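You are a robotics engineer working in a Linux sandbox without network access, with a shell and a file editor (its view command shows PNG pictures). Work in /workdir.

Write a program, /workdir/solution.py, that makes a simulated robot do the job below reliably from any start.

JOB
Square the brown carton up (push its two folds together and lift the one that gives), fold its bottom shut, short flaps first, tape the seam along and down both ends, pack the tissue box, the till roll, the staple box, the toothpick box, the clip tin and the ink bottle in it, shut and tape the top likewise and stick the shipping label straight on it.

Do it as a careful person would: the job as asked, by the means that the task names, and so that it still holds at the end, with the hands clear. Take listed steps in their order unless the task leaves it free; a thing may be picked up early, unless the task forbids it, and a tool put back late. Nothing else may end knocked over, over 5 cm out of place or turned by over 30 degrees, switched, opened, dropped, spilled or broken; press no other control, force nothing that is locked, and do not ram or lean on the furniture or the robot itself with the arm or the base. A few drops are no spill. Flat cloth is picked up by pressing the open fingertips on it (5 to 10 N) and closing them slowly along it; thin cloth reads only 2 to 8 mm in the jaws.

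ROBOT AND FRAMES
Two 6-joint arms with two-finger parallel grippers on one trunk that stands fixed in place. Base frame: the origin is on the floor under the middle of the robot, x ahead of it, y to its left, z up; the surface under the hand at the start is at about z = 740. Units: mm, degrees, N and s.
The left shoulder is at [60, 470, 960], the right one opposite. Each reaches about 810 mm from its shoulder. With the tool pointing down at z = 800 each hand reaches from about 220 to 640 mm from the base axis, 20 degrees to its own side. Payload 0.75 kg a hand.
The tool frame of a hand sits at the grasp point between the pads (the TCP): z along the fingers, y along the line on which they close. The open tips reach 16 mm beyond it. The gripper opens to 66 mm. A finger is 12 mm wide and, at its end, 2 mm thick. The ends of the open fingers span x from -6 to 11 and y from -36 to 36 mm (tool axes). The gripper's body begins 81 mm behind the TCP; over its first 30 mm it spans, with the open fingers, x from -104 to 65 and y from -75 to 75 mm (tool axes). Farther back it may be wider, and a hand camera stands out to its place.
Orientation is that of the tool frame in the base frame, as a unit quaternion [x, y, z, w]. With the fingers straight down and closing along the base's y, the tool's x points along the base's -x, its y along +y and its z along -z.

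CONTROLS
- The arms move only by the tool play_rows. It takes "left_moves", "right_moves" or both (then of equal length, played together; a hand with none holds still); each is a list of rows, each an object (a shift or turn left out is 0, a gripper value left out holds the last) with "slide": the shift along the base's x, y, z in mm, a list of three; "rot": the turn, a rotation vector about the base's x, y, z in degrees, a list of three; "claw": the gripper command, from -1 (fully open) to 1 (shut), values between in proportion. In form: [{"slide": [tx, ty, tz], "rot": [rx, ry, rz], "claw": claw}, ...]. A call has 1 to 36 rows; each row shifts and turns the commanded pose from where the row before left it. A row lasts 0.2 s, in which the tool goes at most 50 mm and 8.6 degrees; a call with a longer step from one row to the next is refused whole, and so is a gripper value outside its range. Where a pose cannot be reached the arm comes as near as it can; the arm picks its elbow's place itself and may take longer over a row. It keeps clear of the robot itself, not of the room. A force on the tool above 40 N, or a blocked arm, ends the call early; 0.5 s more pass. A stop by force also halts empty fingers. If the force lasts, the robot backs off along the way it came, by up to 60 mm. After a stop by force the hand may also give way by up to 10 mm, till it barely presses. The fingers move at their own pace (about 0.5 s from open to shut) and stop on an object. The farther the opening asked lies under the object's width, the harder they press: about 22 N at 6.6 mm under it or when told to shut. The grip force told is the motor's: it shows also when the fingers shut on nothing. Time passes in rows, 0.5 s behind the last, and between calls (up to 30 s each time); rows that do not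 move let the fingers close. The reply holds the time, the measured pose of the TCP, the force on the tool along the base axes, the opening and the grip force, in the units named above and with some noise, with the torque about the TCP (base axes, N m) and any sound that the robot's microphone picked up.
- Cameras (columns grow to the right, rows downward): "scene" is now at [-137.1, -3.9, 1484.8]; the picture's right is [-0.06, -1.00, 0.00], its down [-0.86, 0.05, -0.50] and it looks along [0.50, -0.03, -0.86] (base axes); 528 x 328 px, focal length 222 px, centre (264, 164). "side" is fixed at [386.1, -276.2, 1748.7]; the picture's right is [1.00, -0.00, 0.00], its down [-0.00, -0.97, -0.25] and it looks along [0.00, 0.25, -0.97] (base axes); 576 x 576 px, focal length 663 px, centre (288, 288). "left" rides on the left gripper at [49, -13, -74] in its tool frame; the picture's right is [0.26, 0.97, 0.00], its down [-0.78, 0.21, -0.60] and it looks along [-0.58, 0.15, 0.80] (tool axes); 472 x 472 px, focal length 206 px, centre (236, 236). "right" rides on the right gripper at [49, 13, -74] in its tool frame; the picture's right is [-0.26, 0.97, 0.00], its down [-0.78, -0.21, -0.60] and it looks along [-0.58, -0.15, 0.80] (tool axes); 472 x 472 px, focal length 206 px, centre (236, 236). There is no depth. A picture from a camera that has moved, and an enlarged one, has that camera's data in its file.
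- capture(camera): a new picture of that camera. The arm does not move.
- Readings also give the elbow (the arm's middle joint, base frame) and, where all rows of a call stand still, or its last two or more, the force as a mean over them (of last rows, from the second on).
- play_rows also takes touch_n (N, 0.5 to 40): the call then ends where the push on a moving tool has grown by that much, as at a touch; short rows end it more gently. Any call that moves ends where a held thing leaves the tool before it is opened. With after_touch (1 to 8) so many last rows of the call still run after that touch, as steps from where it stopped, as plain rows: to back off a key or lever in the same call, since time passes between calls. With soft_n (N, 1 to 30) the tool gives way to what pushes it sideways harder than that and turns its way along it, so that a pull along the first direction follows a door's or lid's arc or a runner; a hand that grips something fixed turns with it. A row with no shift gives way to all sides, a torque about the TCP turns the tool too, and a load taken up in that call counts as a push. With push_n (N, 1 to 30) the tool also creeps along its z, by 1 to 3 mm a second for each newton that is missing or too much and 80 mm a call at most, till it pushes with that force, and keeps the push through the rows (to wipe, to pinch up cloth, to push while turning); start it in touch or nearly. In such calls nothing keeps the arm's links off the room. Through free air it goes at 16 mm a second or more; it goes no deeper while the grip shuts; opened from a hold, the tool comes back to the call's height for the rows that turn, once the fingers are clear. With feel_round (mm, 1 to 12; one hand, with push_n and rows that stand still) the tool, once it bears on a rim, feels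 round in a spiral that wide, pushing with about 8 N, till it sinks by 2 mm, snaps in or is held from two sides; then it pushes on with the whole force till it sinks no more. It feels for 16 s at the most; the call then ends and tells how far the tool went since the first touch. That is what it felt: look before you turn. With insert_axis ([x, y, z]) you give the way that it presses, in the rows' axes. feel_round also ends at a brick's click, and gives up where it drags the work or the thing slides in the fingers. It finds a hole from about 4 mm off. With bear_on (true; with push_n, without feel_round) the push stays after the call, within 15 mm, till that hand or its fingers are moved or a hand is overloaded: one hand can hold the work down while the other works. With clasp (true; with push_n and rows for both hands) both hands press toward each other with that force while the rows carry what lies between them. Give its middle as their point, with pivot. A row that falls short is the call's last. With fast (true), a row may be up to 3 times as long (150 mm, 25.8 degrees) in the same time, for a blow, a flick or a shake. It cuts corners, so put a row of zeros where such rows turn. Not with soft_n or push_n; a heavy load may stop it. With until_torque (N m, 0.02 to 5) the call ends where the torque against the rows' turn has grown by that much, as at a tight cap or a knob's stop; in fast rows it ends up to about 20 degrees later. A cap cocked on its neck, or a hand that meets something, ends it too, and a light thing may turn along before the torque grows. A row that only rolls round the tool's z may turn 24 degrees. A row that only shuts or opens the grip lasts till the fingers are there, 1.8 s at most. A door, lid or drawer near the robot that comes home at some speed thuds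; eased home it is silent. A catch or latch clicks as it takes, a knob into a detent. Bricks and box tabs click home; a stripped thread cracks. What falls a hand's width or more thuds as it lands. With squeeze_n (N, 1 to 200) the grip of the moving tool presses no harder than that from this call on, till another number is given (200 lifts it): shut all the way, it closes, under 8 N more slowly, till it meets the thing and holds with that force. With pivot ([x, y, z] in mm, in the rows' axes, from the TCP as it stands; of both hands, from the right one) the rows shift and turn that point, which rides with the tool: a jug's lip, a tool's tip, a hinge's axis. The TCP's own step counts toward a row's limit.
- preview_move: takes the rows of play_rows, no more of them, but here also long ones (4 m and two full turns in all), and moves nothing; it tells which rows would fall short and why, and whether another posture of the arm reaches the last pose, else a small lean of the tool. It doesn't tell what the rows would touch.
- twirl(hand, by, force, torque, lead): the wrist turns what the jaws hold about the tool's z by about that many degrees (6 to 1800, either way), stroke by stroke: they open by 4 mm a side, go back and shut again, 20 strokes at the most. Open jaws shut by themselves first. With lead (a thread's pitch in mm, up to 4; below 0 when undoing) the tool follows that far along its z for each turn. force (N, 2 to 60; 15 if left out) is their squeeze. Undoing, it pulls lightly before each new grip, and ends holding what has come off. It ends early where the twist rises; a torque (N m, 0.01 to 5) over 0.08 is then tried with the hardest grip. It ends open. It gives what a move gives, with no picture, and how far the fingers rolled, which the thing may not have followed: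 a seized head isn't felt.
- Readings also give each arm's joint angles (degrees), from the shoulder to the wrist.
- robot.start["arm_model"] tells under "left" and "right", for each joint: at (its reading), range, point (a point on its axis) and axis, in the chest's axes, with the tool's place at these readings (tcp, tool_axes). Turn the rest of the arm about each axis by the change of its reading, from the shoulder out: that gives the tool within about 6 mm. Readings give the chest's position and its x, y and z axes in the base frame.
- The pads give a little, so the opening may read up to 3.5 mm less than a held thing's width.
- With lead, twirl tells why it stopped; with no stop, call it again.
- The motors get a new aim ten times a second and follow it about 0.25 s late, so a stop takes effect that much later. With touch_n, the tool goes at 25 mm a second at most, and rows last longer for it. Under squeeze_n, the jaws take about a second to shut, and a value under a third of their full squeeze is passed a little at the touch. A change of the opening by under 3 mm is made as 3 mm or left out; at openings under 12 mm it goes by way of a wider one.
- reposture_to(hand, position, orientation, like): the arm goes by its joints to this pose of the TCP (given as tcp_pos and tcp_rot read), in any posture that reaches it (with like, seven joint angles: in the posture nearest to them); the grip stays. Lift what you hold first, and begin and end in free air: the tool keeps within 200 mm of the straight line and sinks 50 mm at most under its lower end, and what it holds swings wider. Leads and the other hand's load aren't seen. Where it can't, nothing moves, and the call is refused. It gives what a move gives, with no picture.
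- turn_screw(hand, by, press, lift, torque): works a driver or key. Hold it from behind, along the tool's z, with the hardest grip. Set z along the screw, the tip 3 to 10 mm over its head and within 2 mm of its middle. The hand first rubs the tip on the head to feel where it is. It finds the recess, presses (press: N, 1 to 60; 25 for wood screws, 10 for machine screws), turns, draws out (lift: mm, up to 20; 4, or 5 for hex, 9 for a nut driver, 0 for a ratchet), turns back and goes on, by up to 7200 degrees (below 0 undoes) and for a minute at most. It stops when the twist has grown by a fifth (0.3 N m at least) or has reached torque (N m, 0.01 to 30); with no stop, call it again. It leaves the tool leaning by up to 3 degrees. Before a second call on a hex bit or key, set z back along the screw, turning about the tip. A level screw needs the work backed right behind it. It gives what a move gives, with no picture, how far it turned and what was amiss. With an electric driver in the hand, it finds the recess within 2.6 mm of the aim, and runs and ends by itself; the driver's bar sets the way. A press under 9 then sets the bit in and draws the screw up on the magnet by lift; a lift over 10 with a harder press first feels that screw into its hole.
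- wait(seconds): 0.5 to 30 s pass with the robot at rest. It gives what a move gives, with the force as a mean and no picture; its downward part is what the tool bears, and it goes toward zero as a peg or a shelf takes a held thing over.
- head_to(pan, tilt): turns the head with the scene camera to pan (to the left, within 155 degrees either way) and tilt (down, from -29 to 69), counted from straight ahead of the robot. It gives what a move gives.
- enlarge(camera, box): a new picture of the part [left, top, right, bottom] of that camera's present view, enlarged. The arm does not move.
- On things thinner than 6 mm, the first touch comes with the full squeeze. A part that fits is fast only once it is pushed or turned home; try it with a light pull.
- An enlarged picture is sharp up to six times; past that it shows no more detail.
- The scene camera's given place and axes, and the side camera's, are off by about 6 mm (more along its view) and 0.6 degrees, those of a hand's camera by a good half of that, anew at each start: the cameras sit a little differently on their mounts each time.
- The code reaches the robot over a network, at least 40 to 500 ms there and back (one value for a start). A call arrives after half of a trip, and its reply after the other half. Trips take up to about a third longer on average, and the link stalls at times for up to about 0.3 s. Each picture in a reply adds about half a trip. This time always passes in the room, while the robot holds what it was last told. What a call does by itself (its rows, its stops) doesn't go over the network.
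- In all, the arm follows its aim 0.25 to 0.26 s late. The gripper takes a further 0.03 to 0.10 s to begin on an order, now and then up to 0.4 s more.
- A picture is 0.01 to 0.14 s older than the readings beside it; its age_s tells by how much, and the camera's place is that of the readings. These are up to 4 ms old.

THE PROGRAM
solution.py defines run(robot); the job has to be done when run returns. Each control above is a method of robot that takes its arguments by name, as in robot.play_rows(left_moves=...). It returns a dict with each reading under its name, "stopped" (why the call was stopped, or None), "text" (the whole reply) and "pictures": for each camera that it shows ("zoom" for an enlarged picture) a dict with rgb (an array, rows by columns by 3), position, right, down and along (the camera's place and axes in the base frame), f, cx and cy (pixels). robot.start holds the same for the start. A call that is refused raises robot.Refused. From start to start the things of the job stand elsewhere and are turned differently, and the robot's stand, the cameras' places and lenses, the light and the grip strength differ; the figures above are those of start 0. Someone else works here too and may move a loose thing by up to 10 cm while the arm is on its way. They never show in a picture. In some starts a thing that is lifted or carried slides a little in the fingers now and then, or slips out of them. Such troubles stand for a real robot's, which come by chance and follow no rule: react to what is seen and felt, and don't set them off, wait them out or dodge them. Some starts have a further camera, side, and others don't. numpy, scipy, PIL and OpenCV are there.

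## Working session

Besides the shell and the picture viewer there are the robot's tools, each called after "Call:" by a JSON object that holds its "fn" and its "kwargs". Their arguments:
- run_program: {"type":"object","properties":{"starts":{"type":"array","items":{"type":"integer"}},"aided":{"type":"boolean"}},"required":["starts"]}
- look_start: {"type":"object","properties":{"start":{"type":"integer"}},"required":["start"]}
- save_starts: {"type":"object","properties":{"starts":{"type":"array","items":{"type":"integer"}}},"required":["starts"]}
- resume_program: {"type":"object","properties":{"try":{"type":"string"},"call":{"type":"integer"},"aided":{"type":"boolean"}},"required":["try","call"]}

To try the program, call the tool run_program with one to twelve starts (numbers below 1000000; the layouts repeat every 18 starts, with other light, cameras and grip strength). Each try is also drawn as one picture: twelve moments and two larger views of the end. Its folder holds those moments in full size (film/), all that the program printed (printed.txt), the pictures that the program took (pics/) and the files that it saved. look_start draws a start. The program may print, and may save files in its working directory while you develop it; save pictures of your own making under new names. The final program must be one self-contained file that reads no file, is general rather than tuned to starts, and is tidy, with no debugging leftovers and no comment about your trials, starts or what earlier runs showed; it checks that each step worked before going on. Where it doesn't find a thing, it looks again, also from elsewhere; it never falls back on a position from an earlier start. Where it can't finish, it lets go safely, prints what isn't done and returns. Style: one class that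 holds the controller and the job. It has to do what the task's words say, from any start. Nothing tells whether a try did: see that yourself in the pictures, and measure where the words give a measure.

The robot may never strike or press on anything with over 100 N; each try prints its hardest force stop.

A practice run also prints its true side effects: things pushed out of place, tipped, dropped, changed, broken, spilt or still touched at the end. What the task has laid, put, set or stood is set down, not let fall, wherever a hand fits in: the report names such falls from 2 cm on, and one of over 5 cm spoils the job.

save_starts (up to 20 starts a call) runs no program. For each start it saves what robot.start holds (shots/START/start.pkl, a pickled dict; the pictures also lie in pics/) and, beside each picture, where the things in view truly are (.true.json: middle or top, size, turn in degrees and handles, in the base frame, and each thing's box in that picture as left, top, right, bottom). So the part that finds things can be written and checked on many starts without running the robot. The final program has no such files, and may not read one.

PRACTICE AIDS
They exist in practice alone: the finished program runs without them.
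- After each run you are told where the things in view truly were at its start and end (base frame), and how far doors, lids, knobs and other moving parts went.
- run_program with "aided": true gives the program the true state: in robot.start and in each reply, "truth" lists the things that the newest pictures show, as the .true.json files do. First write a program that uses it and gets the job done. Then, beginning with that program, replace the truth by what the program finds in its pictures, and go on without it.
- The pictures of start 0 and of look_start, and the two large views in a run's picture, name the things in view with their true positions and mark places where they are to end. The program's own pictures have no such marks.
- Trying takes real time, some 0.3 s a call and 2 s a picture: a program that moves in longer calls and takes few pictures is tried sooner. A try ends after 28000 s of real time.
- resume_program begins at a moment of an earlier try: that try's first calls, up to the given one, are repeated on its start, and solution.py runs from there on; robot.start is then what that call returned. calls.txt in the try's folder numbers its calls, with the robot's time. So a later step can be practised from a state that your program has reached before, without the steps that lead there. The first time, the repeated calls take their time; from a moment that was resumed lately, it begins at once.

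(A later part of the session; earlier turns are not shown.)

Call:
{"fn": "run_program", "kwargs": {"starts": [396,398,399,400,401,403,404,405,407,409,411,413], "aided": true}}

```text
start 396: the program ran to its end; ended at 1350 s after 832 calls; force stops 0; side effects: none; picture: runs/154_start396/film.png
truly, at the start (base frame, mm): brown carton middle [420.0, -77.0, 742.0], turned -102.0 degrees; tissue box middle [375.0, 215.0, 768.0], turned 78.0 degrees; brown carton inside top [376.0, -68.0, 823.0], turned -102.0 degrees; till roll middle [528.0, 184.0, 776.0], turned -12.0 degrees; staple box middle [355.0, 120.0, 761.0], turned 78.0 degrees; toothpick box middle [508.0, 89.0, 763.0], turned 78.0 degrees; clip tin middle [432.0, 104.0, 762.0], turned -12.0 degrees; ink bottle middle [451.0, 199.0, 779.0], turned -12.0 degrees; shipping label middle [474.0, 312.0, 823.0], turned -12.0 degrees; brown carton back bottom flap middle [297.0, -214.0, 751.0], turned to 0.0 degrees (shut 90.0, open 0.0); brown carton front bottom flap middle [331.0, -58.0, 742.0], turned to 0.0 degrees (shut 90.0, open 0.0); brown carton left bottom flap middle [340.0, -34.0, 748.0], turned to 0.0 degrees (shut 90.0, open 0.0); brown carton back wall middle [386.0, -233.0, 751.0], turned to 178.0 degrees (shut 90.0, open 0.0); label feeder middle [479.0, 337.0, 785.0], turned -12.0 degrees; goods board middle [458.0, 233.0, 744.0], turned -12.0 degrees; brown carton left wall middle [425.0, -52.0, 748.0], turned to 2.0 degrees (shut 90.0, open 0.0)
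truly, at the end (base frame, mm): brown carton middle [451.0, -201.0, 792.0], turned -89.0 degrees; tissue box middle [397.0, -257.0, 767.0], turned 137.0 degrees; brown carton inside top [369.0, -202.0, 748.0], turned -89.0 degrees; till roll middle [407.0, -145.0, 776.0], turned 177.0 degrees; staple box middle [341.0, -153.0, 760.0], turned 132.0 degrees; toothpick box middle [345.0, -158.0, 788.0], turned 134.0 degrees; clip tin middle [395.0, -255.0, 801.0], turned -116.0 degrees; ink bottle middle [322.0, -211.0, 775.0], turned -65.0 degrees; shipping label middle [328.0, -183.0, 845.0], turned -180.0 degrees; red tape gun middle [370.0, -465.0, 777.0], turned 5.0 degrees; tape gun board middle [383.0, -467.0, 744.0], turned -85.0 degrees; brown carton right top flap middle [369.0, -271.0, 839.0], turned to 90.0 degrees (shut 90.0, open 0.0); brown carton right wall middle [371.0, -312.0, 792.0], turned to 88.0 degrees (shut 90.0, open 0.0); label feeder middle [479.0, 337.0, 785.0], turned -12.0 degrees; brown carton back top flap middle [328.0, -208.0, 843.0], turned to 90.3 degrees (shut 90.0, open 0.0); brown carton front top flap middle [410.0, -202.0, 843.0], turned to 90.2 degrees (shut 90.0, open 0.0)
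truly, parts that move: brown carton back bottom flap turns from 90 (shut) to 0 (open) degrees: 0 at the start, -7.6 to 90.3 on the way, 90 at the end; brown carton front bottom flap turns from 90 (shut) to 0 (open) degrees: 0 at the start, -2.3 to 90.3 on the way, 90 at the end; brown carton left bottom flap turns from 90 (shut) to 0 (open) degrees: 0 at the start, 0 to 100.3 on the way, 89.7 at the end; brown carton back wall turns from 90 (shut) to 0 (open) degrees: 178 at the start, 45 to 178 on the way, 92 at the end; brown carton left wall turns from 90 (shut) to 0 (open) degrees: 2 at the start, 2 to 135 on the way, 88 at the end; brown carton back top flap turns from 90 (shut) to 0 (open) degrees: 0 at the start, 0 to 90.3 on the way, 90.3 at the end; brown carton right bottom flap turns from 90 (shut) to 0 (open) degrees: -0 at the start, -0 to 102.1 on the way, 89.7 at the end; brown carton left top flap turns from 90 (shut) to 0 (open) degrees: 0 at the start, -1.4 to 98.5 on the way, 90 at the end

start 398: the program ran to its end; ended at 1659 s after 817 calls; force stops 0; side effects: none; picture: runs/154_start398/film.png
truly, at the start (base frame, mm): brown carton middle [441.0, -155.0, 742.0], turned -102.0 degrees; tissue box middle [403.0, 194.0, 768.0], turned 1.0 degrees; brown carton inside top [397.0, -146.0, 823.0], turned -102.0 degrees; till roll middle [406.0, 38.0, 776.0], turned -89.0 degrees; staple box middle [306.0, 192.0, 761.0], turned 1.0 degrees; toothpick box middle [309.0, 36.0, 763.0], turned 1.0 degrees; clip tin middle [308.0, 114.0, 762.0], turned -89.0 degrees; ink bottle middle [405.0, 116.0, 779.0], turned -89.0 degrees; shipping label middle [520.0, 118.0, 823.0], turned -89.0 degrees; goods board middle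 [440.0, 116.0, 744.0], turned -89.0 degrees; brown carton left bottom flap middle [361.0, -112.0, 748.0], turned to 0.0 degrees (shut 90.0, open 0.0); brown carton front bottom flap middle [351.0, -136.0, 742.0], turned to 0.0 degrees (shut 90.0, open 0.0); label feeder middle [546.0, 118.0, 785.0], turned -89.0 degrees; brown carton left wall middle [446.0, -131.0, 748.0], turned to 2.0 degrees (shut 90.0, open 0.0); brown carton back bottom flap middle [317.0, -292.0, 751.0], turned to 0.0 degrees (shut 90.0, open 0.0); brown carton back wall middle [406.0, -312.0, 751.0], turned to 178.0 degrees (shut 90.0, open 0.0)
truly, at the end (base frame, mm): brown carton middle [454.0, -209.0, 792.0], turned -89.0 degrees; tissue box middle [399.0, -264.0, 767.0], turned -42.0 degrees; brown carton inside top [372.0, -211.0, 748.0], turned -89.0 degrees; till roll middle [411.0, -147.0, 776.0], turned -126.0 degrees; staple box middle [346.0, -162.0, 760.0], turned -46.0 degrees; toothpick box middle [345.0, -162.0, 788.0], turned 134.0 degrees; clip tin middle [403.0, -262.0, 801.0], turned 169.0 degrees; ink bottle middle [326.0, -219.0, 775.0], turned 18.0 degrees; shipping label middle [331.0, -185.0, 845.0], turned -179.0 degrees; red tape gun middle [417.0, -552.0, 777.0], turned 2.0 degrees; tape gun board middle [425.0, -551.0, 744.0], turned -88.0 degrees; brown carton right top flap middle [373.0, -278.0, 839.0], turned to 89.8 degrees (shut 90.0, open 0.0); brown carton right wall middle [374.0, -319.0, 792.0], turned to 89.2 degrees (shut 90.0, open 0.0); brown carton back top flap middle [331.0, -213.0, 843.0], turned to 90.1 degrees (shut 90.0, open 0.0); brown carton front top flap middle [414.0, -210.0, 843.0], turned to 90.0 degrees (shut 90.0, open 0.0);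 brown carton back wall middle [291.0, -214.0, 792.0], turned to 90.8 degrees (shut 90.0, open 0.0)
truly, parts that move: brown carton left bottom flap turns from 90 (shut) to 0 (open) degrees: 0 at the start, -0.3 to 96.7 on the way, 89.7 at the end; brown carton front bottom flap turns from 90 (shut) to 0 (open) degrees: 0 at the start, -1.5 to 90.3 on the way, 90 at the end; brown carton left wall turns from 90 (shut) to 0 (open) degrees: 2 at the start, 2 to 135 on the way, 89.2 at the end; brown carton back bottom flap turns from 90 (shut) to 0 (open) degrees: 0 at the start, -7.6 to 90.3 on the way, 90 at the end; brown carton back wall turns from 90 (shut) to 0 (open) degrees: 178 at the start, 45 to 178 on the way, 90.8 at the end; brown carton back top flap turns from 90 (shut) to 0 (open) degrees: 0 at the start, 0 to 90.3 on the way, 90.1 at the end; brown carton right bottom flap turns from 90 (shut) to 0 (open) degrees: -0 at the start, -0 to 102.9 on the way, 89.7 at the end; brown carton left top flap turns from 90 (shut) to 0 (open) degrees: 0 at the start, -3.3 to 99.3 on the way, 89.8 at the end

start 399: the program ran to its end; ended at 2166 s after 1181 calls; force stops 0; side effects: none; picture: runs/154_start399/film.png
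truly, at the start (base frame, mm): brown carton middle [462.0, -32.0, 742.0], turned -90.0 degrees; tissue box middle [451.0, 301.0, 768.0], turned -5.0 degrees; brown carton inside top [417.0, -31.0, 823.0], turned -90.0 degrees; till roll middle [438.0, 145.0, 776.0], turned -95.0 degrees; staple box middle [354.0, 308.0, 761.0], turned -5.0 degrees; toothpick box middle [341.0, 153.0, 763.0], turned -5.0 degrees; clip tin middle [348.0, 231.0, 762.0], turned -95.0 degrees; ink bottle middle [444.0, 223.0, 779.0], turned -95.0 degrees; shipping label middle [559.0, 213.0, 823.0], turned -95.0 degrees; brown carton front bottom flap middle [370.0, -31.0, 742.0], turned to 0.0 degrees (shut 90.0, open 0.0); brown carton left bottom flap middle [374.0, -6.0, 748.0], turned to 0.0 degrees (shut 90.0, open 0.0); brown carton back bottom flap middle [370.0, -191.0, 751.0], turned to 0.0 degrees (shut 90.0, open 0.0); brown carton left wall middle [462.0, -6.0, 748.0], turned to 2.0 degrees (shut 90.0, open 0.0); brown carton back wall middle [462.0, -191.0, 751.0], turned to 178.0 degrees (shut 90.0, open 0.0); brown carton left top flap middle [549.0, -7.0, 748.0], turned to 0.0 degrees (shut 90.0, open 0.0); brown carton front top flap middle [553.0, -32.0, 742.0], turned to 0.0 degrees (shut 90.0, open 0.0)
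truly, at the end (base frame, mm): brown carton middle [440.0, -150.0, 792.0], turned -87.0 degrees; tissue box middle [390.0, -204.0, 767.0], turned -41.0 degrees; brown carton inside top [358.0, -154.0, 748.0], turned -87.0 degrees; till roll middle [396.0, -87.0, 776.0], turned 109.0 degrees; staple box middle [332.0, -105.0, 760.0], turned -45.0 degrees; toothpick box middle [332.0, -107.0, 788.0], turned 136.0 degrees; clip tin middle [388.0, -204.0, 801.0], turned 103.0 degrees; ink bottle middle [308.0, -161.0, 775.0], turned -126.0 degrees; shipping label middle [317.0, -140.0, 845.0], turned -177.0 degrees; red tape gun middle [486.0, -375.0, 777.0], turned -2.0 degrees; brown carton right wall middle [364.0, -261.0, 792.0], turned to 89.7 degrees (shut 90.0, open 0.0); brown carton right top flap middle [362.0, -220.0, 839.0], turned to 90.0 degrees (shut 90.0, open 0.0); tape gun board middle [500.0, -378.0, 744.0], turned -92.0 degrees; brown carton back top flap middle [317.0, -157.0, 843.0], turned to 90.3 degrees (shut 90.0, open 0.0); brown carton front top flap middle [399.0, -152.0, 843.0], turned to 90.1 degrees (shut 90.0, open 0.0)
truly, parts that move: brown carton front bottom flap turns from 90 (shut) to 0 (open) degrees: 0 at the start, -1.5 to 90.3 on the way, 90 at the end; brown carton left bottom flap turns from 90 (shut) to 0 (open) degrees: 0 at the start, 0 to 99.2 on the way, 89.7 at the end; brown carton back bottom flap turns from 90 (shut) to 0 (open) degrees: 0 at the start, -7.5 to 90.3 on the way, 90 at the end; brown carton left wall turns from 90 (shut) to 0 (open) degrees: 2 at the start, 2 to 135 on the way, 89.7 at the end; brown carton back wall turns from 90 (shut) to 0 (open) degrees: 178 at the start, 45 to 178 on the way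, 90.3 at the end; brown carton left top flap turns from 90 (shut) to 0 (open) degrees: 0 at the start, -0.6 to 100.1 on the way, 90 at the end; brown carton front top flap turns from 90 (shut) to 0 (open) degrees: 0 at the start, -7.9 to 90.3 on the way, 90.1 at the end; brown carton right bottom flap turns from 90 (shut) to 0 (open) degrees: -0 at the start, -0 to 103.4 on the way, 89.8 at the end

start 400: the program ran to its end; ended at 1430 s after 848 calls; force stops 0; side effects: none; picture: runs/154_start400/film.png
truly, at the start (base frame, mm): tissue box middle [396.0, 193.0, 768.0], turned 96.0 degrees; brown carton inside top [474.0, -75.0, 823.0], turned -78.0 degrees; till roll middle [551.0, 209.0, 776.0], turned 6.0 degrees; staple box middle [406.0, 97.0, 761.0], turned 96.0 degrees; toothpick box middle [561.0, 112.0, 763.0], turned 96.0 degrees; clip tin middle [483.0, 105.0, 762.0], turned 6.0 degrees; ink bottle middle [474.0, 201.0, 779.0], turned 6.0 degrees; shipping label middle [462.0, 315.0, 823.0], turned 6.0 degrees; brown carton left bottom flap middle [426.0, -60.0, 748.0], turned to 0.0 degrees (shut 90.0, open 0.0); brown carton front bottom flap middle [428.0, -85.0, 742.0], turned to 0.0 degrees (shut 90.0, open 0.0); brown carton back bottom flap middle [462.0, -241.0, 751.0], turned to 0.0 degrees (shut 90.0, open 0.0); brown carton left wall middle [512.0, -41.0, 748.0], turned to 2.0 degrees (shut 90.0, open 0.0); label feeder middle [460.0, 341.0, 785.0], turned 6.0 degrees; goods board middle [470.0, 236.0, 744.0], turned 6.0 degrees; brown carton back wall middle [552.0, -221.0, 751.0], turned to 178.0 degrees (shut 90.0, open 0.0); brown carton left top flap middle [597.0, -22.0, 748.0], turned to 0.0 degrees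 (shut 90.0, open 0.0)
truly, at the end (base frame, mm): brown carton middle [511.0, -201.0, 792.0], turned -86.0 degrees; tissue box middle [461.0, -258.0, 767.0], turned -38.0 degrees; brown carton inside top [429.0, -207.0, 748.0], turned -86.0 degrees; till roll middle [463.0, -144.0, 776.0], turned -86.0 degrees; staple box middle [399.0, -163.0, 760.0], turned 138.0 degrees; toothpick box middle [400.0, -162.0, 788.0], turned -42.0 degrees; clip tin middle [462.0, -256.0, 801.0], turned -13.0 degrees; ink bottle middle [382.0, -217.0, 775.0], turned -26.0 degrees; shipping label middle [387.0, -180.0, 845.0], turned -176.0 degrees; brown carton right top flap middle [434.0, -274.0, 839.0], turned to 90.0 degrees (shut 90.0, open 0.0); brown carton right wall middle [437.0, -314.0, 792.0], turned to 89.6 degrees (shut 90.0, open 0.0); label feeder middle [460.0, 341.0, 785.0], turned 6.0 degrees; brown carton back top flap middle [388.0, -211.0, 843.0], turned to 90.3 degrees (shut 90.0, open 0.0); red tape gun middle [579.0, -452.0, 777.0], turned 4.0 degrees; tape gun board middle [586.0, -453.0, 744.0], turned -86.0 degrees; brown carton back wall middle [348.0, -214.0, 792.0], turned to 90.4 degrees (shut 90.0, open 0.0)
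truly, parts that move: brown carton left bottom flap turns from 90 (shut) to 0 (open) degrees: 0 at the start, -0.3 to 99.6 on the way, 89.7 at the end; brown carton front bottom flap turns from 90 (shut) to 0 (open) degrees: 0 at the start, -0.3 to 90.3 on the way, 90 at the end; brown carton back bottom flap turns from 90 (shut) to 0 (open) degrees: 0 at the start, -8.1 to 90.3 on the way, 90 at the end; brown carton left wall turns from 90 (shut) to 0 (open) degrees: 2 at the start, 2 to 135 on the way, 89.6 at the end; brown carton back wall turns from 90 (shut) to 0 (open) degrees: 178 at the start, 45 to 178 on the way, 90.4 at the end; brown carton left top flap turns from 90 (shut) to 0 (open) degrees: 0 at the start, -3 to 99.7 on the way, 90 at the end; brown carton right bottom flap turns from 90 (shut) to 0 (open) degrees: -0 at the start, -0 to 100.8 on the way, 89.8 at the end; brown carton front top flap turns from 90 (shut) to 0 (open) degrees: 0 at the start, -7.7 to 90.3 on the way, 90.2 at the end

start 401: the program ran to its end; ended at 1514 s after 961 calls; force stops 0; side effects: none; picture: runs/154_start401/film.png
truly, at the start (base frame, mm): brown carton middle [489.0, -182.0, 742.0], turned -91.0 degrees; tissue box middle [482.0, 43.0, 768.0], turned -178.0 degrees; brown carton inside top [445.0, -181.0, 823.0], turned -91.0 degrees; till roll middle [477.0, 199.0, 776.0], turned 92.0 degrees; staple box middle [579.0, 46.0, 761.0], turned -178.0 degrees; toothpick box middle [574.0, 202.0, 763.0], turned -178.0 degrees; clip tin middle [576.0, 124.0, 762.0], turned 92.0 degrees; ink bottle middle [479.0, 121.0, 779.0], turned 92.0 degrees; shipping label middle [365.0, 117.0, 823.0], turned 92.0 degrees; label feeder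 middle [339.0, 116.0, 785.0], turned 92.0 degrees; goods board middle [445.0, 119.0, 744.0], turned 92.0 degrees; brown carton left bottom flap middle [402.0, -156.0, 748.0], turned to 0.0 degrees (shut 90.0, open 0.0); brown carton front bottom flap middle [398.0, -181.0, 742.0], turned to 0.0 degrees (shut 90.0, open 0.0); brown carton back bottom flap middle [396.0, -341.0, 751.0], turned to 0.0 degrees (shut 90.0, open 0.0); brown carton left wall middle [489.0, -156.0, 748.0], turned to 2.0 degrees (shut 90.0, open 0.0); brown carton back wall middle [488.0, -341.0, 751.0], turned to 178.0 degrees (shut 90.0, open 0.0)
truly, at the end (base frame, mm): brown carton middle [449.0, -204.0, 792.0], turned -89.0 degrees; tissue box middle [398.0, -263.0, 767.0], turned -43.0 degrees; brown carton inside top [367.0, -206.0, 748.0], turned -89.0 degrees; till roll middle [403.0, -147.0, 776.0], turned 36.0 degrees; staple box middle [337.0, -159.0, 760.0], turned 133.0 degrees; toothpick box middle [341.0, -158.0, 788.0], turned 133.0 degrees; clip tin middle [395.0, -260.0, 801.0], turned -56.0 degrees; shipping label middle [330.0, -177.0, 845.0], turned -180.0 degrees; red tape gun middle [409.0, -597.0, 777.0], turned 4.0 degrees; tape gun board middle [423.0, -598.0, 744.0], turned -86.0 degrees; brown carton right top flap middle [367.0, -275.0, 839.0], turned to 90.0 degrees (shut 90.0, open 0.0); brown carton right wall middle [369.0, -315.0, 792.0], turned to 88.1 degrees (shut 90.0, open 0.0); brown carton back top flap middle [326.0, -212.0, 843.0], turned to 90.3 degrees (shut 90.0, open 0.0); brown carton front top flap middle [408.0, -205.0, 843.0], turned to 90.2 degrees (shut 90.0, open 0.0); brown carton back wall middle [285.0, -212.0, 792.0], turned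 to 91.9 degrees (shut 90.0, open 0.0)
truly, parts that move: brown carton left bottom flap turns from 90 (shut) to 0 (open) degrees: 0 at the start, 0 to 94.8 on the way, 89.7 at the end; brown carton front bottom flap turns from 90 (shut) to 0 (open) degrees: 0 at the start, -1.5 to 90.3 on the way, 90 at the end; brown carton back bottom flap turns from 90 (shut) to 0 (open) degrees: 0 at the start, -7.4 to 90.3 on the way, 90 at the end; brown carton left wall turns from 90 (shut) to 0 (open) degrees: 2 at the start, 2 to 135 on the way, 88.1 at the end; brown carton back wall turns from 90 (shut) to 0 (open) degrees: 178 at the start, 45 to 178 on the way, 91.9 at the end; brown carton back top flap turns from 90 (shut) to 0 (open) degrees: 0 at the start, 0 to 90.3 on the way, 90.3 at the end; brown carton right bottom flap turns from 90 (shut) to 0 (open) degrees: -0 at the start, -0 to 104.7 on the way, 89.8 at the end; brown carton left top flap turns from 90 (shut) to 0 (open) degrees: 0 at the start, -1.1 to 97.9 on the way, 90 at the end

start 403: the program ran to its end; ended at 1421 s after 848 calls; force stops 0; side effects: none; picture: runs/154_start403/film.png
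truly, at the start (base frame, mm): brown carton middle [503.0, -136.0, 742.0], turned -98.0 degrees; tissue box middle [421.0, 195.0, 768.0], turned 68.0 degrees; brown carton inside top [458.0, -129.0, 823.0], turned -98.0 degrees; till roll middle [565.0, 136.0, 776.0], turned -22.0 degrees; staple box middle [384.0, 105.0, 761.0], turned 68.0 degrees; toothpick box middle [529.0, 46.0, 763.0], turned 68.0 degrees; clip tin middle [456.0, 76.0, 762.0], turned -22.0 degrees; ink bottle middle [493.0, 166.0, 779.0], turned -22.0 degrees; shipping label middle [536.0, 272.0, 823.0], turned -22.0 degrees; goods board middle [506.0, 198.0, 744.0], turned -22.0 degrees; label feeder middle [546.0, 296.0, 785.0], turned -22.0 degrees; brown carton front bottom flap middle [412.0, -123.0, 742.0], turned to 0.0 degrees (shut 90.0, open 0.0); brown carton left bottom flap middle [419.0, -99.0, 748.0], turned to 0.0 degrees (shut 90.0, open 0.0); brown carton back bottom flap middle [390.0, -282.0, 751.0], turned to 0.0 degrees (shut 90.0, open 0.0); brown carton left wall middle [506.0, -111.0, 748.0], turned to 2.0 degrees (shut 90.0, open 0.0); brown carton back wall middle [481.0, -294.0, 751.0], turned to 178.0 degrees (shut 90.0, open 0.0)
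truly, at the end (base frame, mm): brown carton middle [465.0, -199.0, 792.0], turned -86.0 degrees; tissue box middle [413.0, -256.0, 767.0], turned 141.0 degrees; till roll middle [417.0, -142.0, 776.0], turned -96.0 degrees; staple box middle [354.0, -159.0, 760.0], turned 136.0 degrees; toothpick box middle [354.0, -158.0, 788.0], turned 137.0 degrees; clip tin middle [414.0, -257.0, 801.0], turned -120.0 degrees; ink bottle middle [336.0, -215.0, 775.0], turned 49.0 degrees; shipping label middle [342.0, -182.0, 845.0], turned -176.0 degrees; red tape gun middle [455.0, -511.0, 777.0], turned -9.0 degrees; tape gun board middle [466.0, -519.0, 744.0], turned -100.0 degrees; brown carton right top flap middle [388.0, -271.0, 839.0], turned to 90.0 degrees (shut 90.0, open 0.0); brown carton right wall middle [390.0, -312.0, 792.0], turned to 89.6 degrees (shut 90.0, open 0.0); brown carton back top flap middle [342.0, -208.0, 843.0], turned to 90.2 degrees (shut 90.0, open 0.0); brown carton front top flap middle [425.0, -202.0, 843.0], turned to 90.2 degrees (shut 90.0, open 0.0); label feeder middle [546.0, 296.0, 785.0], turned -22.0 degrees; brown carton back wall middle [302.0, -211.0, 792.0], turned to 90.4 degrees (shut 90.0, open 0.0)
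truly, parts that move: brown carton front bottom flap turns from 90 (shut) to 0 (open) degrees: 0 at the start, -1.5 to 90.3 on the way, 90 at the end; brown carton left bottom flap turns from 90 (shut) to 0 (open) degrees: 0 at the start, -0.1 to 96.7 on the way, 89.7 at the end; brown carton back bottom flap turns from 90 (shut) to 0 (open) degrees: 0 at the start, -7.4 to 90.3 on the way, 90 at the end; brown carton left wall turns from 90 (shut) to 0 (open) degrees: 2 at the start, 2 to 135 on the way, 89.6 at the end; brown carton back wall turns from 90 (shut) to 0 (open) degrees: 178 at the start, 45 to 178 on the way, 90.4 at the end; brown carton right bottom flap turns from 90 (shut) to 0 (open) degrees: -0 at the start, -0.1 to 101.4 on the way, 89.8 at the end; brown carton left top flap turns from 90 (shut) to 0 (open) degrees: 0 at the start, -1.7 to 95.7 on the way, 90 at the end; brown carton front top flap turns from 90 (shut) to 0 (open) degrees: 0 at the start, -7.2 to 90.3 on the way, 90.2 at the end

start 404: the program ran to its end; ended at 1638 s after 1034 calls; force stops 0; side effects: none; picture: runs/154_start404/film.png
truly, at the start (base frame, mm): tissue box middle [524.0, 239.0, 768.0], turned -23.0 degrees; brown carton inside top [447.0, -122.0, 823.0], turned -94.0 degrees; till roll middle [465.0, 95.0, 776.0], turned -113.0 degrees; staple box middle [435.0, 276.0, 761.0], turned -23.0 degrees; toothpick box middle [375.0, 132.0, 763.0], turned -23.0 degrees; clip tin middle [405.0, 204.0, 762.0], turned -113.0 degrees; ink bottle middle [495.0, 167.0, 779.0], turned -113.0 degrees; shipping label middle [601.0, 123.0, 823.0], turned -113.0 degrees; brown carton left bottom flap middle [406.0, -95.0, 748.0], turned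 to 0.0 degrees (shut 90.0, open 0.0); brown carton front bottom flap middle [400.0, -120.0, 742.0], turned to 0.0 degrees (shut 90.0, open 0.0); brown carton left wall middle [493.0, -100.0, 748.0], turned to 2.0 degrees (shut 90.0, open 0.0); brown carton back bottom flap middle [390.0, -279.0, 751.0], turned to 0.0 degrees (shut 90.0, open 0.0); brown carton back wall middle [481.0, -285.0, 751.0], turned to 178.0 degrees (shut 90.0, open 0.0); goods board middle [527.0, 154.0, 744.0], turned -113.0 degrees; brown carton left top flap middle [580.0, -106.0, 748.0], turned to 0.0 degrees (shut 90.0, open 0.0); brown carton front top flap middle [582.0, -131.0, 742.0], turned to 0.0 degrees (shut 90.0, open 0.0)
truly, at the end (base frame, mm): brown carton middle [486.0, -179.0, 792.0], turned -71.0 degrees; tissue box middle [452.0, -251.0, 767.0], turned -24.0 degrees; brown carton inside top [409.0, -206.0, 748.0], turned -71.0 degrees; till roll middle [425.0, -139.0, 776.0], turned 108.0 degrees; staple box middle [365.0, -171.0, 760.0], turned 152.0 degrees; toothpick box middle [366.0, -172.0, 788.0], turned 152.0 degrees; clip tin middle [452.0, -250.0, 801.0], turned -3.0 degrees; ink bottle middle [366.0, -231.0, 775.0], turned -27.0 degrees; shipping label middle [361.0, -197.0, 845.0], turned -160.0 degrees; red tape gun middle [400.0, -492.0, 777.0], turned -7.0 degrees; tape gun board middle [421.0, -496.0, 744.0], turned -97.0 degrees; brown carton right top flap middle [430.0, -271.0, 839.0], turned to 90.0 degrees (shut 90.0, open 0.0); brown carton right wall middle [445.0, -309.0, 792.0], turned to 88.1 degrees (shut 90.0, open 0.0); brown carton back top flap middle [371.0, -224.0, 843.0], turned to 90.2 degrees (shut 90.0, open 0.0); brown carton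 back wall middle [333.0, -238.0, 792.0], turned to 91.9 degrees (shut 90.0, open 0.0); brown carton front top flap middle [447.0, -192.0, 843.0], turned to 90.2 degrees (shut 90.0, open 0.0)
truly, parts that move: brown carton left bottom flap turns from 90 (shut) to 0 (open) degrees: 0 at the start, 0 to 97.4 on the way, 89.7 at the end; brown carton front bottom flap turns from 90 (shut) to 0 (open) degrees: 0 at the start, -2.1 to 90.3 on the way, 90 at the end; brown carton left wall turns from 90 (shut) to 0 (open) degrees: 2 at the start, 2 to 135 on the way, 88.1 at the end; brown carton back bottom flap turns from 90 (shut) to 0 (open) degrees: 0 at the start, -7.1 to 90.3 on the way, 90 at the end; brown carton back wall turns from 90 (shut) to 0 (open) degrees: 178 at the start, 45 to 178 on the way, 91.9 at the end; brown carton left top flap turns from 90 (shut) to 0 (open) degrees: 0 at the start, -1.7 to 97.4 on the way, 89.9 at the end; brown carton front top flap turns from 90 (shut) to 0 (open) degrees: 0 at the start, -6.2 to 90.3 on the way, 90.2 at the end; brown carton right bottom flap turns from 90 (shut) to 0 (open) degrees: -0 at the start, -0 to 101.6 on the way, 89.8 at the end

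start 405: the program ran to its end; ended at 1828 s after 979 calls; force stops 0; side effects: none; picture: runs/154_start405/film.png
truly, at the start (base frame, mm): tissue box middle [557.0, 157.0, 768.0], turned -172.0 degrees; brown carton inside top [406.0, -89.0, 823.0], turned -72.0 degrees; till roll middle [536.0, 312.0, 776.0], turned 98.0 degrees; staple box middle [653.0, 170.0, 761.0], turned -172.0 degrees; toothpick box middle [632.0, 325.0, 763.0], turned -172.0 degrees; clip tin middle [642.0, 247.0, 762.0], turned 98.0 degrees; ink bottle middle [546.0, 234.0, 779.0], turned 98.0 degrees; shipping label middle [432.0, 219.0, 823.0], turned 98.0 degrees; brown carton left bottom flap middle [357.0, -79.0, 748.0], turned to 0.0 degrees (shut 90.0, open 0.0); brown carton front bottom flap middle [362.0, -104.0, 742.0], turned to 0.0 degrees (shut 90.0, open 0.0); brown carton left wall middle [440.0, -51.0, 748.0], turned to 2.0 degrees (shut 90.0, open 0.0); brown carton back bottom flap middle [412.0, -256.0, 751.0], turned to 0.0 degrees (shut 90.0, open 0.0); brown carton left top flap middle [523.0, -24.0, 748.0], turned to 0.0 degrees (shut 90.0, open 0.0); brown carton front top flap middle [535.0, -46.0, 742.0], turned to 0.0 degrees (shut 90.0, open 0.0); brown carton back wall middle [499.0, -227.0, 751.0], turned to 178.0 degrees (shut 90.0, open 0.0); label feeder middle [407.0, 216.0, 785.0], turned 98.0 degrees
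truly, at the end (base frame, mm): brown carton middle [445.0, -207.0, 792.0], turned -89.0 degrees; tissue box middle [393.0, -269.0, 767.0], turned -42.0 degrees; brown carton inside top [363.0, -209.0, 748.0], turned -89.0 degrees; till roll middle [402.0, -150.0, 776.0], turned -56.0 degrees; staple box middle [337.0, -161.0, 760.0], turned -46.0 degrees; toothpick box middle [336.0, -164.0, 788.0], turned 134.0 degrees; clip tin middle [391.0, -266.0, 801.0], turned -85.0 degrees; ink bottle middle [311.0, -217.0, 775.0], turned 45.0 degrees; shipping label middle [325.0, -181.0, 845.0], turned -179.0 degrees; red tape gun middle [406.0, -475.0, 777.0], turned -3.0 degrees; tape gun board middle [423.0, -476.0, 744.0], turned -92.0 degrees; brown carton right top flap middle [363.0, -278.0, 839.0], turned to 89.9 degrees (shut 90.0, open 0.0); brown carton right wall middle [366.0, -319.0, 792.0], turned to 88.0 degrees (shut 90.0, open 0.0); brown carton back top flap middle [322.0, -216.0, 843.0], turned to 90.2 degrees (shut 90.0, open 0.0); brown carton front top flap middle [404.0, -208.0, 843.0], turned to 90.1 degrees (shut 90.0, open 0.0); brown carton back wall middle [281.0, -217.0, 792.0], turned to 92.0 degrees (shut 90.0, open 0.0)
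truly, parts that move: brown carton left bottom flap turns from 90 (shut) to 0 (open) degrees: 0 at the start, -0.3 to 99.2 on the way, 89.7 at the end; brown carton front bottom flap turns from 90 (shut) to 0 (open) degrees: 0 at the start, -1.5 to 90.3 on the way, 90 at the end; brown carton left wall turns from 90 (shut) to 0 (open) degrees: 2 at the start, 2 to 135 on the way, 88 at the end; brown carton back bottom flap turns from 90 (shut) to 0 (open) degrees: 0 at the start, -6.9 to 90.3 on the way, 90 at the end; brown carton left top flap turns from 90 (shut) to 0 (open) degrees: 0 at the start, -1 to 96.8 on the way, 89.9 at the end; brown carton front top flap turns from 90 (shut) to 0 (open) degrees: 0 at the start, -5.7 to 90.3 on the way, 90.1 at the end; brown carton back wall turns from 90 (shut) to 0 (open) degrees: 178 at the start, 45 to 178 on the way, 92 at the end; brown carton back top flap turns from 90 (shut) to 0 (open) degrees: 0 at the start, -0.1 to 90.3 on the way, 90.2 at the end

start 407: the program ran to its end; ended at 1477 s after 967 calls; force stops 0; side effects: none; picture: runs/154_start407/film.png
truly, at the start (base frame, mm): brown carton middle [515.0, -139.0, 742.0], turned -98.0 degrees; tissue box middle [579.0, 96.0, 768.0], turned -159.0 degrees; brown carton inside top [471.0, -133.0, 823.0], turned -98.0 degrees; till roll middle [523.0, 242.0, 776.0], turned 111.0 degrees; staple box middle [670.0, 131.0, 761.0], turned -159.0 degrees; toothpick box middle [614.0, 276.0, 763.0], turned -159.0 degrees; clip tin middle [642.0, 204.0, 762.0], turned 111.0 degrees; ink bottle middle [551.0, 169.0, 779.0], turned 111.0 degrees; shipping label middle [444.0, 128.0, 823.0], turned 111.0 degrees; brown carton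 left bottom flap middle [432.0, -103.0, 748.0], turned to 0.0 degrees (shut 90.0, open 0.0); brown carton front bottom flap middle [425.0, -127.0, 742.0], turned to 0.0 degrees (shut 90.0, open 0.0); brown carton back bottom flap middle [403.0, -286.0, 751.0], turned to 0.0 degrees (shut 90.0, open 0.0); brown carton left wall middle [519.0, -115.0, 748.0], turned to 2.0 degrees (shut 90.0, open 0.0); brown carton back wall middle [494.0, -298.0, 751.0], turned to 178.0 degrees (shut 90.0, open 0.0); label feeder middle [419.0, 119.0, 785.0], turned 111.0 degrees; brown carton left top flap middle [605.0, -126.0, 748.0], turned to 0.0 degrees (shut 90.0, open 0.0)
truly, at the end (base frame, mm): brown carton middle [455.0, -197.0, 792.0], turned -88.0 degrees; tissue box middle [401.0, -253.0, 767.0], turned 139.0 degrees; brown carton inside top [373.0, -200.0, 748.0], turned -88.0 degrees; till roll middle [411.0, -140.0, 776.0], turned 77.0 degrees; staple box middle [346.0, -156.0, 760.0], turned 135.0 degrees; toothpick box middle [345.0, -153.0, 788.0], turned 135.0 degrees; clip tin middle [400.0, -253.0, 801.0], turned 83.0 degrees; ink bottle middle [323.0, -209.0, 775.0], turned -160.0 degrees; shipping label middle [331.0, -166.0, 845.0], turned -177.0 degrees; red tape gun middle [442.0, -548.0, 777.0], turned 1.0 degrees; tape gun board middle [458.0, -551.0, 744.0], turned -90.0 degrees; brown carton right top flap middle [375.0, -267.0, 839.0], turned to 90.0 degrees (shut 90.0, open 0.0); brown carton right wall middle [377.0, -307.0, 792.0], turned to 89.5 degrees (shut 90.0, open 0.0); brown carton back top flap middle [332.0, -203.0, 843.0], turned to 90.3 degrees (shut 90.0, open 0.0); brown carton front top flap middle [414.0, -198.0, 843.0], turned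 to 90.2 degrees (shut 90.0, open 0.0); brown carton back wall middle [291.0, -204.0, 792.0], turned to 90.5 degrees (shut 90.0, open 0.0)
truly, parts that move: brown carton left bottom flap turns from 90 (shut) to 0 (open) degrees: 0 at the start, 0 to 97.5 on the way, 89.7 at the end; brown carton front bottom flap turns from 90 (shut) to 0 (open) degrees: 0 at the start, -1.5 to 90.3 on the way, 90 at the end; brown carton back bottom flap turns from 90 (shut) to 0 (open) degrees: 0 at the start, -7.5 to 90.3 on the way, 90 at the end; brown carton left wall turns from 90 (shut) to 0 (open) degrees: 2 at the start, 2 to 135 on the way, 89.5 at the end; brown carton back wall turns from 90 (shut) to 0 (open) degrees: 178 at the start, 45 to 178 on the way, 90.5 at the end; brown carton left top flap turns from 90 (shut) to 0 (open) degrees: 0 at the start, -2.6 to 95.1 on the way, 90 at the end; brown carton right bottom flap turns from 90 (shut) to 0 (open) degrees: -0 at the start, -0 to 102.3 on the way, 89.8 at the end; brown carton front top flap turns from 90 (shut) to 0 (open) degrees: 0 at the start, -8.5 to 90.3 on the way, 90.2 at the end

start 409: the program ran to its end; ended at 1788 s after 1123 calls; force stops 0; side effects: none; picture: runs/154_start409/film.png
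truly, at the start (base frame, mm): tissue box middle [664.0, 107.0, 768.0], turned -115.0 degrees; brown carton inside top [466.0, -198.0, 823.0], turned -99.0 degrees; till roll middle [522.0, 172.0, 776.0], turned 155.0 degrees; staple box middle [704.0, 195.0, 761.0], turned -115.0 degrees; toothpick box middle [563.0, 260.0, 763.0], turned -115.0 degrees; clip tin middle [634.0, 228.0, 762.0], turned 155.0 degrees; ink bottle middle [593.0, 139.0, 779.0], turned 155.0 degrees; shipping label middle [545.0, 35.0, 823.0], turned 155.0 degrees; brown carton back bottom flap middle [396.0, -349.0, 751.0], turned to 0.0 degrees (shut 90.0, open 0.0); brown carton left bottom flap middle [427.0, -167.0, 748.0], turned to 0.0 degrees (shut 90.0, open 0.0); brown carton front bottom flap middle [420.0, -191.0, 742.0], turned to 0.0 degrees (shut 90.0, open 0.0); brown carton left wall middle [514.0, -180.0, 748.0], turned to 2.0 degrees (shut 90.0, open 0.0); brown carton back wall middle [486.0, -363.0, 751.0], turned to 178.0 degrees (shut 90.0, open 0.0); brown carton left top flap middle [600.0, -194.0, 748.0], turned to 0.0 degrees (shut 90.0, open 0.0); brown carton back top flap middle [576.0, -377.0, 751.0], turned to 0.0 degrees (shut 90.0, open 0.0); brown carton front top flap middle [600.0, -219.0, 742.0], turned to 0.0 degrees (shut 90.0, open 0.0)
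truly, at the end (base frame, mm): brown carton middle [472.0, -208.0, 792.0], turned -91.0 degrees; tissue box middle [414.0, -263.0, 767.0], turned 136.0 degrees; brown carton inside top [390.0, -206.0, 748.0], turned -91.0 degrees; till roll middle [428.0, -149.0, 776.0], turned 158.0 degrees; staple box middle [364.0, -159.0, 760.0], turned -49.0 degrees; toothpick box middle [363.0, -158.0, 788.0], turned -48.0 degrees; clip tin middle [417.0, -261.0, 801.0], turned 51.0 degrees; ink bottle middle [339.0, -217.0, 775.0], turned 33.0 degrees; shipping label middle [351.0, -171.0, 845.0], turned 178.0 degrees; red tape gun middle [451.0, -594.0, 777.0], turned 14.0 degrees; brown carton right top flap middle [387.0, -275.0, 839.0], turned to 90.0 degrees (shut 90.0, open 0.0); tape gun board middle [471.0, -596.0, 744.0], turned -76.0 degrees; brown carton right wall middle [387.0, -315.0, 792.0], turned to 87.9 degrees (shut 90.0, open 0.0); brown carton back top flap middle [349.0, -210.0, 843.0], turned to 90.3 degrees (shut 90.0, open 0.0); brown carton front top flap middle [431.0, -207.0, 843.0], turned to 90.2 degrees (shut 90.0, open 0.0); brown carton back wall middle [308.0, -209.0, 792.0], turned to 92.1 degrees (shut 90.0, open 0.0)
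truly, parts that move: brown carton back bottom flap turns from 90 (shut) to 0 (open) degrees: 0 at the start, -7.9 to 90.3 on the way, 90 at the end; brown carton left bottom flap turns from 90 (shut) to 0 (open) degrees: 0 at the start, -0.3 to 97.5 on the way, 89.7 at the end; brown carton front bottom flap turns from 90 (shut) to 0 (open) degrees: 0 at the start, -2 to 90.3 on the way, 90 at the end; brown carton left wall turns from 90 (shut) to 0 (open) degrees: 2 at the start, 2 to 135 on the way, 87.9 at the end; brown carton back wall turns from 90 (shut) to 0 (open) degrees: 178 at the start, 45 to 178 on the way, 92.1 at the end; brown carton left top flap turns from 90 (shut) to 0 (open) degrees: 0 at the start, -1.8 to 99.9 on the way, 90 at the end; brown carton back top flap turns from 90 (shut) to 0 (open) degrees: 0 at the start, 0 to 90.3 on the way, 90.3 at the end; brown carton front top flap turns from 90 (shut) to 0 (open) degrees: 0 at the start, -8.5 to 90.3 on the way, 90.2 at the end

start 411: the program ran to its end; ended at 1715 s after 870 calls; force stops 0; side effects: none; picture: runs/154_start411/film.png
truly, at the start (base frame, mm): brown carton middle [454.0, -94.0, 742.0], turned -97.0 degrees; tissue box middle [477.0, 318.0, 768.0], turned -26.0 degrees; brown carton inside top [410.0, -88.0, 823.0], turned -97.0 degrees; till roll middle [408.0, 178.0, 776.0], turned -116.0 degrees; staple box middle [390.0, 361.0, 761.0], turned -26.0 degrees; toothpick box middle [321.0, 222.0, 763.0], turned -26.0 degrees; clip tin middle [355.0, 291.0, 762.0], turned -116.0 degrees; ink bottle middle [442.0, 248.0, 779.0], turned -116.0 degrees; shipping label middle [545.0, 197.0, 823.0], turned -116.0 degrees; brown carton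 left bottom flap middle [370.0, -58.0, 748.0], turned to 0.0 degrees (shut 90.0, open 0.0); brown carton front bottom flap middle [363.0, -82.0, 742.0], turned to 0.0 degrees (shut 90.0, open 0.0); brown carton left wall middle [457.0, -69.0, 748.0], turned to 2.0 degrees (shut 90.0, open 0.0); brown carton back bottom flap middle [344.0, -241.0, 751.0], turned to 0.0 degrees (shut 90.0, open 0.0); brown carton back wall middle [434.0, -252.0, 751.0], turned to 178.0 degrees (shut 90.0, open 0.0); brown carton left top flap middle [544.0, -79.0, 748.0], turned to 0.0 degrees (shut 90.0, open 0.0); brown carton front top flap middle [545.0, -105.0, 742.0], turned to 0.0 degrees (shut 90.0, open 0.0)
truly, at the end (base frame, mm): brown carton middle [454.0, -201.0, 792.0], turned -89.0 degrees; tissue box middle [402.0, -257.0, 767.0], turned 137.0 degrees; brown carton inside top [372.0, -202.0, 748.0], turned -89.0 degrees; till roll middle [413.0, -145.0, 776.0], turned 87.0 degrees; staple box middle [348.0, -157.0, 760.0], turned -47.0 degrees; toothpick box middle [349.0, -156.0, 788.0], turned -47.0 degrees; clip tin middle [399.0, -255.0, 801.0], turned 1.0 degrees; ink bottle middle [325.0, -210.0, 775.0], turned -169.0 degrees; shipping label middle [332.0, -181.0, 845.0], turned 179.0 degrees; red tape gun middle [446.0, -440.0, 777.0], turned -1.0 degrees; brown carton right top flap middle [371.0, -271.0, 839.0], turned to 90.0 degrees (shut 90.0, open 0.0); tape gun board middle [453.0, -444.0, 744.0], turned -92.0 degrees; brown carton right wall middle [373.0, -312.0, 792.0], turned to 88.0 degrees (shut 90.0, open 0.0); brown carton back top flap middle [331.0, -208.0, 843.0], turned to 90.3 degrees (shut 90.0, open 0.0); brown carton front top flap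 middle [413.0, -202.0, 843.0], turned to 90.1 degrees (shut 90.0, open 0.0); brown carton back wall middle [290.0, -209.0, 792.0], turned to 92.0 degrees (shut 90.0, open 0.0)
truly, parts that move: brown carton left bottom flap turns from 90 (shut) to 0 (open) degrees: 0 at the start, -0.2 to 97.9 on the way, 89.7 at the end; brown carton front bottom flap turns from 90 (shut) to 0 (open) degrees: 0 at the start, -1.5 to 90.3 on the way, 90 at the end; brown carton left wall turns from 90 (shut) to 0 (open) degrees: 2 at the start, 2 to 135 on the way, 88 at the end; brown carton back bottom flap turns from 90 (shut) to 0 (open) degrees: 0 at the start, -6.7 to 90.3 on the way, 90 at the end; brown carton back wall turns from 90 (shut) to 0 (open) degrees: 178 at the start, 45 to 178 on the way, 92 at the end; brown carton left top flap turns from 90 (shut) to 0 (open) degrees: 0 at the start, -3.2 to 101.4 on the way, 90 at the end; brown carton front top flap turns from 90 (shut) to 0 (open) degrees: 0 at the start, -8.7 to 90.3 on the way, 90.1 at the end; brown carton right bottom flap turns from 90 (shut) to 0 (open) degrees: -0 at the start, -0.2 to 104.5 on the way, 89.7 at the end

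start 413: the program ran to its end; ended at 1343 s after 815 calls; force stops 0; side effects: none; picture: runs/154_start413/film.png
truly, at the start (base frame, mm): brown carton middle [492.0, -115.0, 742.0], turned -88.0 degrees; tissue box middle [423.0, 228.0, 768.0], turned 3.0 degrees; brown carton inside top [447.0, -116.0, 823.0], turned -88.0 degrees; till roll middle [431.0, 73.0, 776.0], turned -87.0 degrees; staple box middle [326.0, 223.0, 761.0], turned 3.0 degrees; toothpick box middle [334.0, 68.0, 763.0], turned 3.0 degrees; clip tin middle [330.0, 146.0, 762.0], turned -87.0 degrees; ink bottle middle [427.0, 150.0, 779.0], turned -87.0 degrees; shipping label middle [541.0, 156.0, 823.0], turned -87.0 degrees; goods board middle [462.0, 152.0, 744.0], turned -87.0 degrees; label feeder middle [567.0, 158.0, 785.0], turned -87.0 degrees; brown carton left bottom flap middle [404.0, -92.0, 748.0], turned to 0.0 degrees (shut 90.0, open 0.0); brown carton front bottom flap middle [401.0, -118.0, 742.0], turned to 0.0 degrees (shut 90.0, open 0.0); brown carton back bottom flap middle [406.0, -277.0, 751.0], turned to 0.0 degrees (shut 90.0, open 0.0); brown carton left wall middle [491.0, -89.0, 748.0], turned to 2.0 degrees (shut 90.0, open 0.0); brown carton back wall middle [498.0, -274.0, 751.0], turned to 178.0 degrees (shut 90.0, open 0.0)
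truly, at the end (base frame, mm): brown carton middle [462.0, -195.0, 792.0], turned -87.0 degrees; tissue box middle [413.0, -253.0, 767.0], turned -41.0 degrees; brown carton inside top [380.0, -199.0, 748.0], turned -87.0 degrees; till roll middle [417.0, -138.0, 776.0], turned -101.0 degrees; staple box middle [348.0, -150.0, 760.0], turned 135.0 degrees; toothpick box middle [352.0, -152.0, 788.0], turned 135.0 degrees; clip tin middle [409.0, -253.0, 801.0], turned 173.0 degrees; ink bottle middle [332.0, -208.0, 775.0], turned -33.0 degrees; shipping label middle [339.0, -176.0, 845.0], turned -177.0 degrees; red tape gun middle [500.0, -486.0, 777.0], turned -7.0 degrees; brown carton right top flap middle [383.0, -265.0, 839.0], turned to 90.0 degrees (shut 90.0, open 0.0); brown carton right wall middle [385.0, -306.0, 792.0], turned to 89.6 degrees (shut 90.0, open 0.0); tape gun board middle [511.0, -492.0, 744.0], turned -97.0 degrees; brown carton back top flap middle [339.0, -202.0, 843.0], turned to 90.2 degrees (shut 90.0, open 0.0); brown carton front top flap middle [421.0, -197.0, 843.0], turned to 90.2 degrees (shut 90.0, open 0.0); brown carton back wall middle [298.0, -203.0, 792.0], turned to 90.4 degrees (shut 90.0, open 0.0)
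truly, parts that move: brown carton left bottom flap turns from 90 (shut) to 0 (open) degrees: 0 at the start, -0.7 to 97.4 on the way, 89.7 at the end; brown carton front bottom flap turns from 90 (shut) to 0 (open) degrees: 0 at the start, -1.5 to 90.3 on the way, 90 at the end; brown carton back bottom flap turns from 90 (shut) to 0 (open) degrees: 0 at the start, -7.4 to 90.3 on the way, 90 at the end; brown carton left wall turns from 90 (shut) to 0 (open) degrees: 2 at the start, 2 to 135 on the way, 89.6 at the end; brown carton back wall turns from 90 (shut) to 0 (open) degrees: 178 at the start, 45 to 178 on the way, 90.4 at the end; brown carton right bottom flap turns from 90 (shut) to 0 (open) degrees: -0 at the start, -0 to 101.2 on the way, 89.8 at the end; brown carton left top flap turns from 90 (shut) to 0 (open) degrees: 0 at the start, -2.4 to 99.8 on the way, 90 at the end; brown carton front top flap turns from 90 (shut) to 0 (open) degrees: 0 at the start, -6.9 to 90.3 on the way, 90.2 at the end
```

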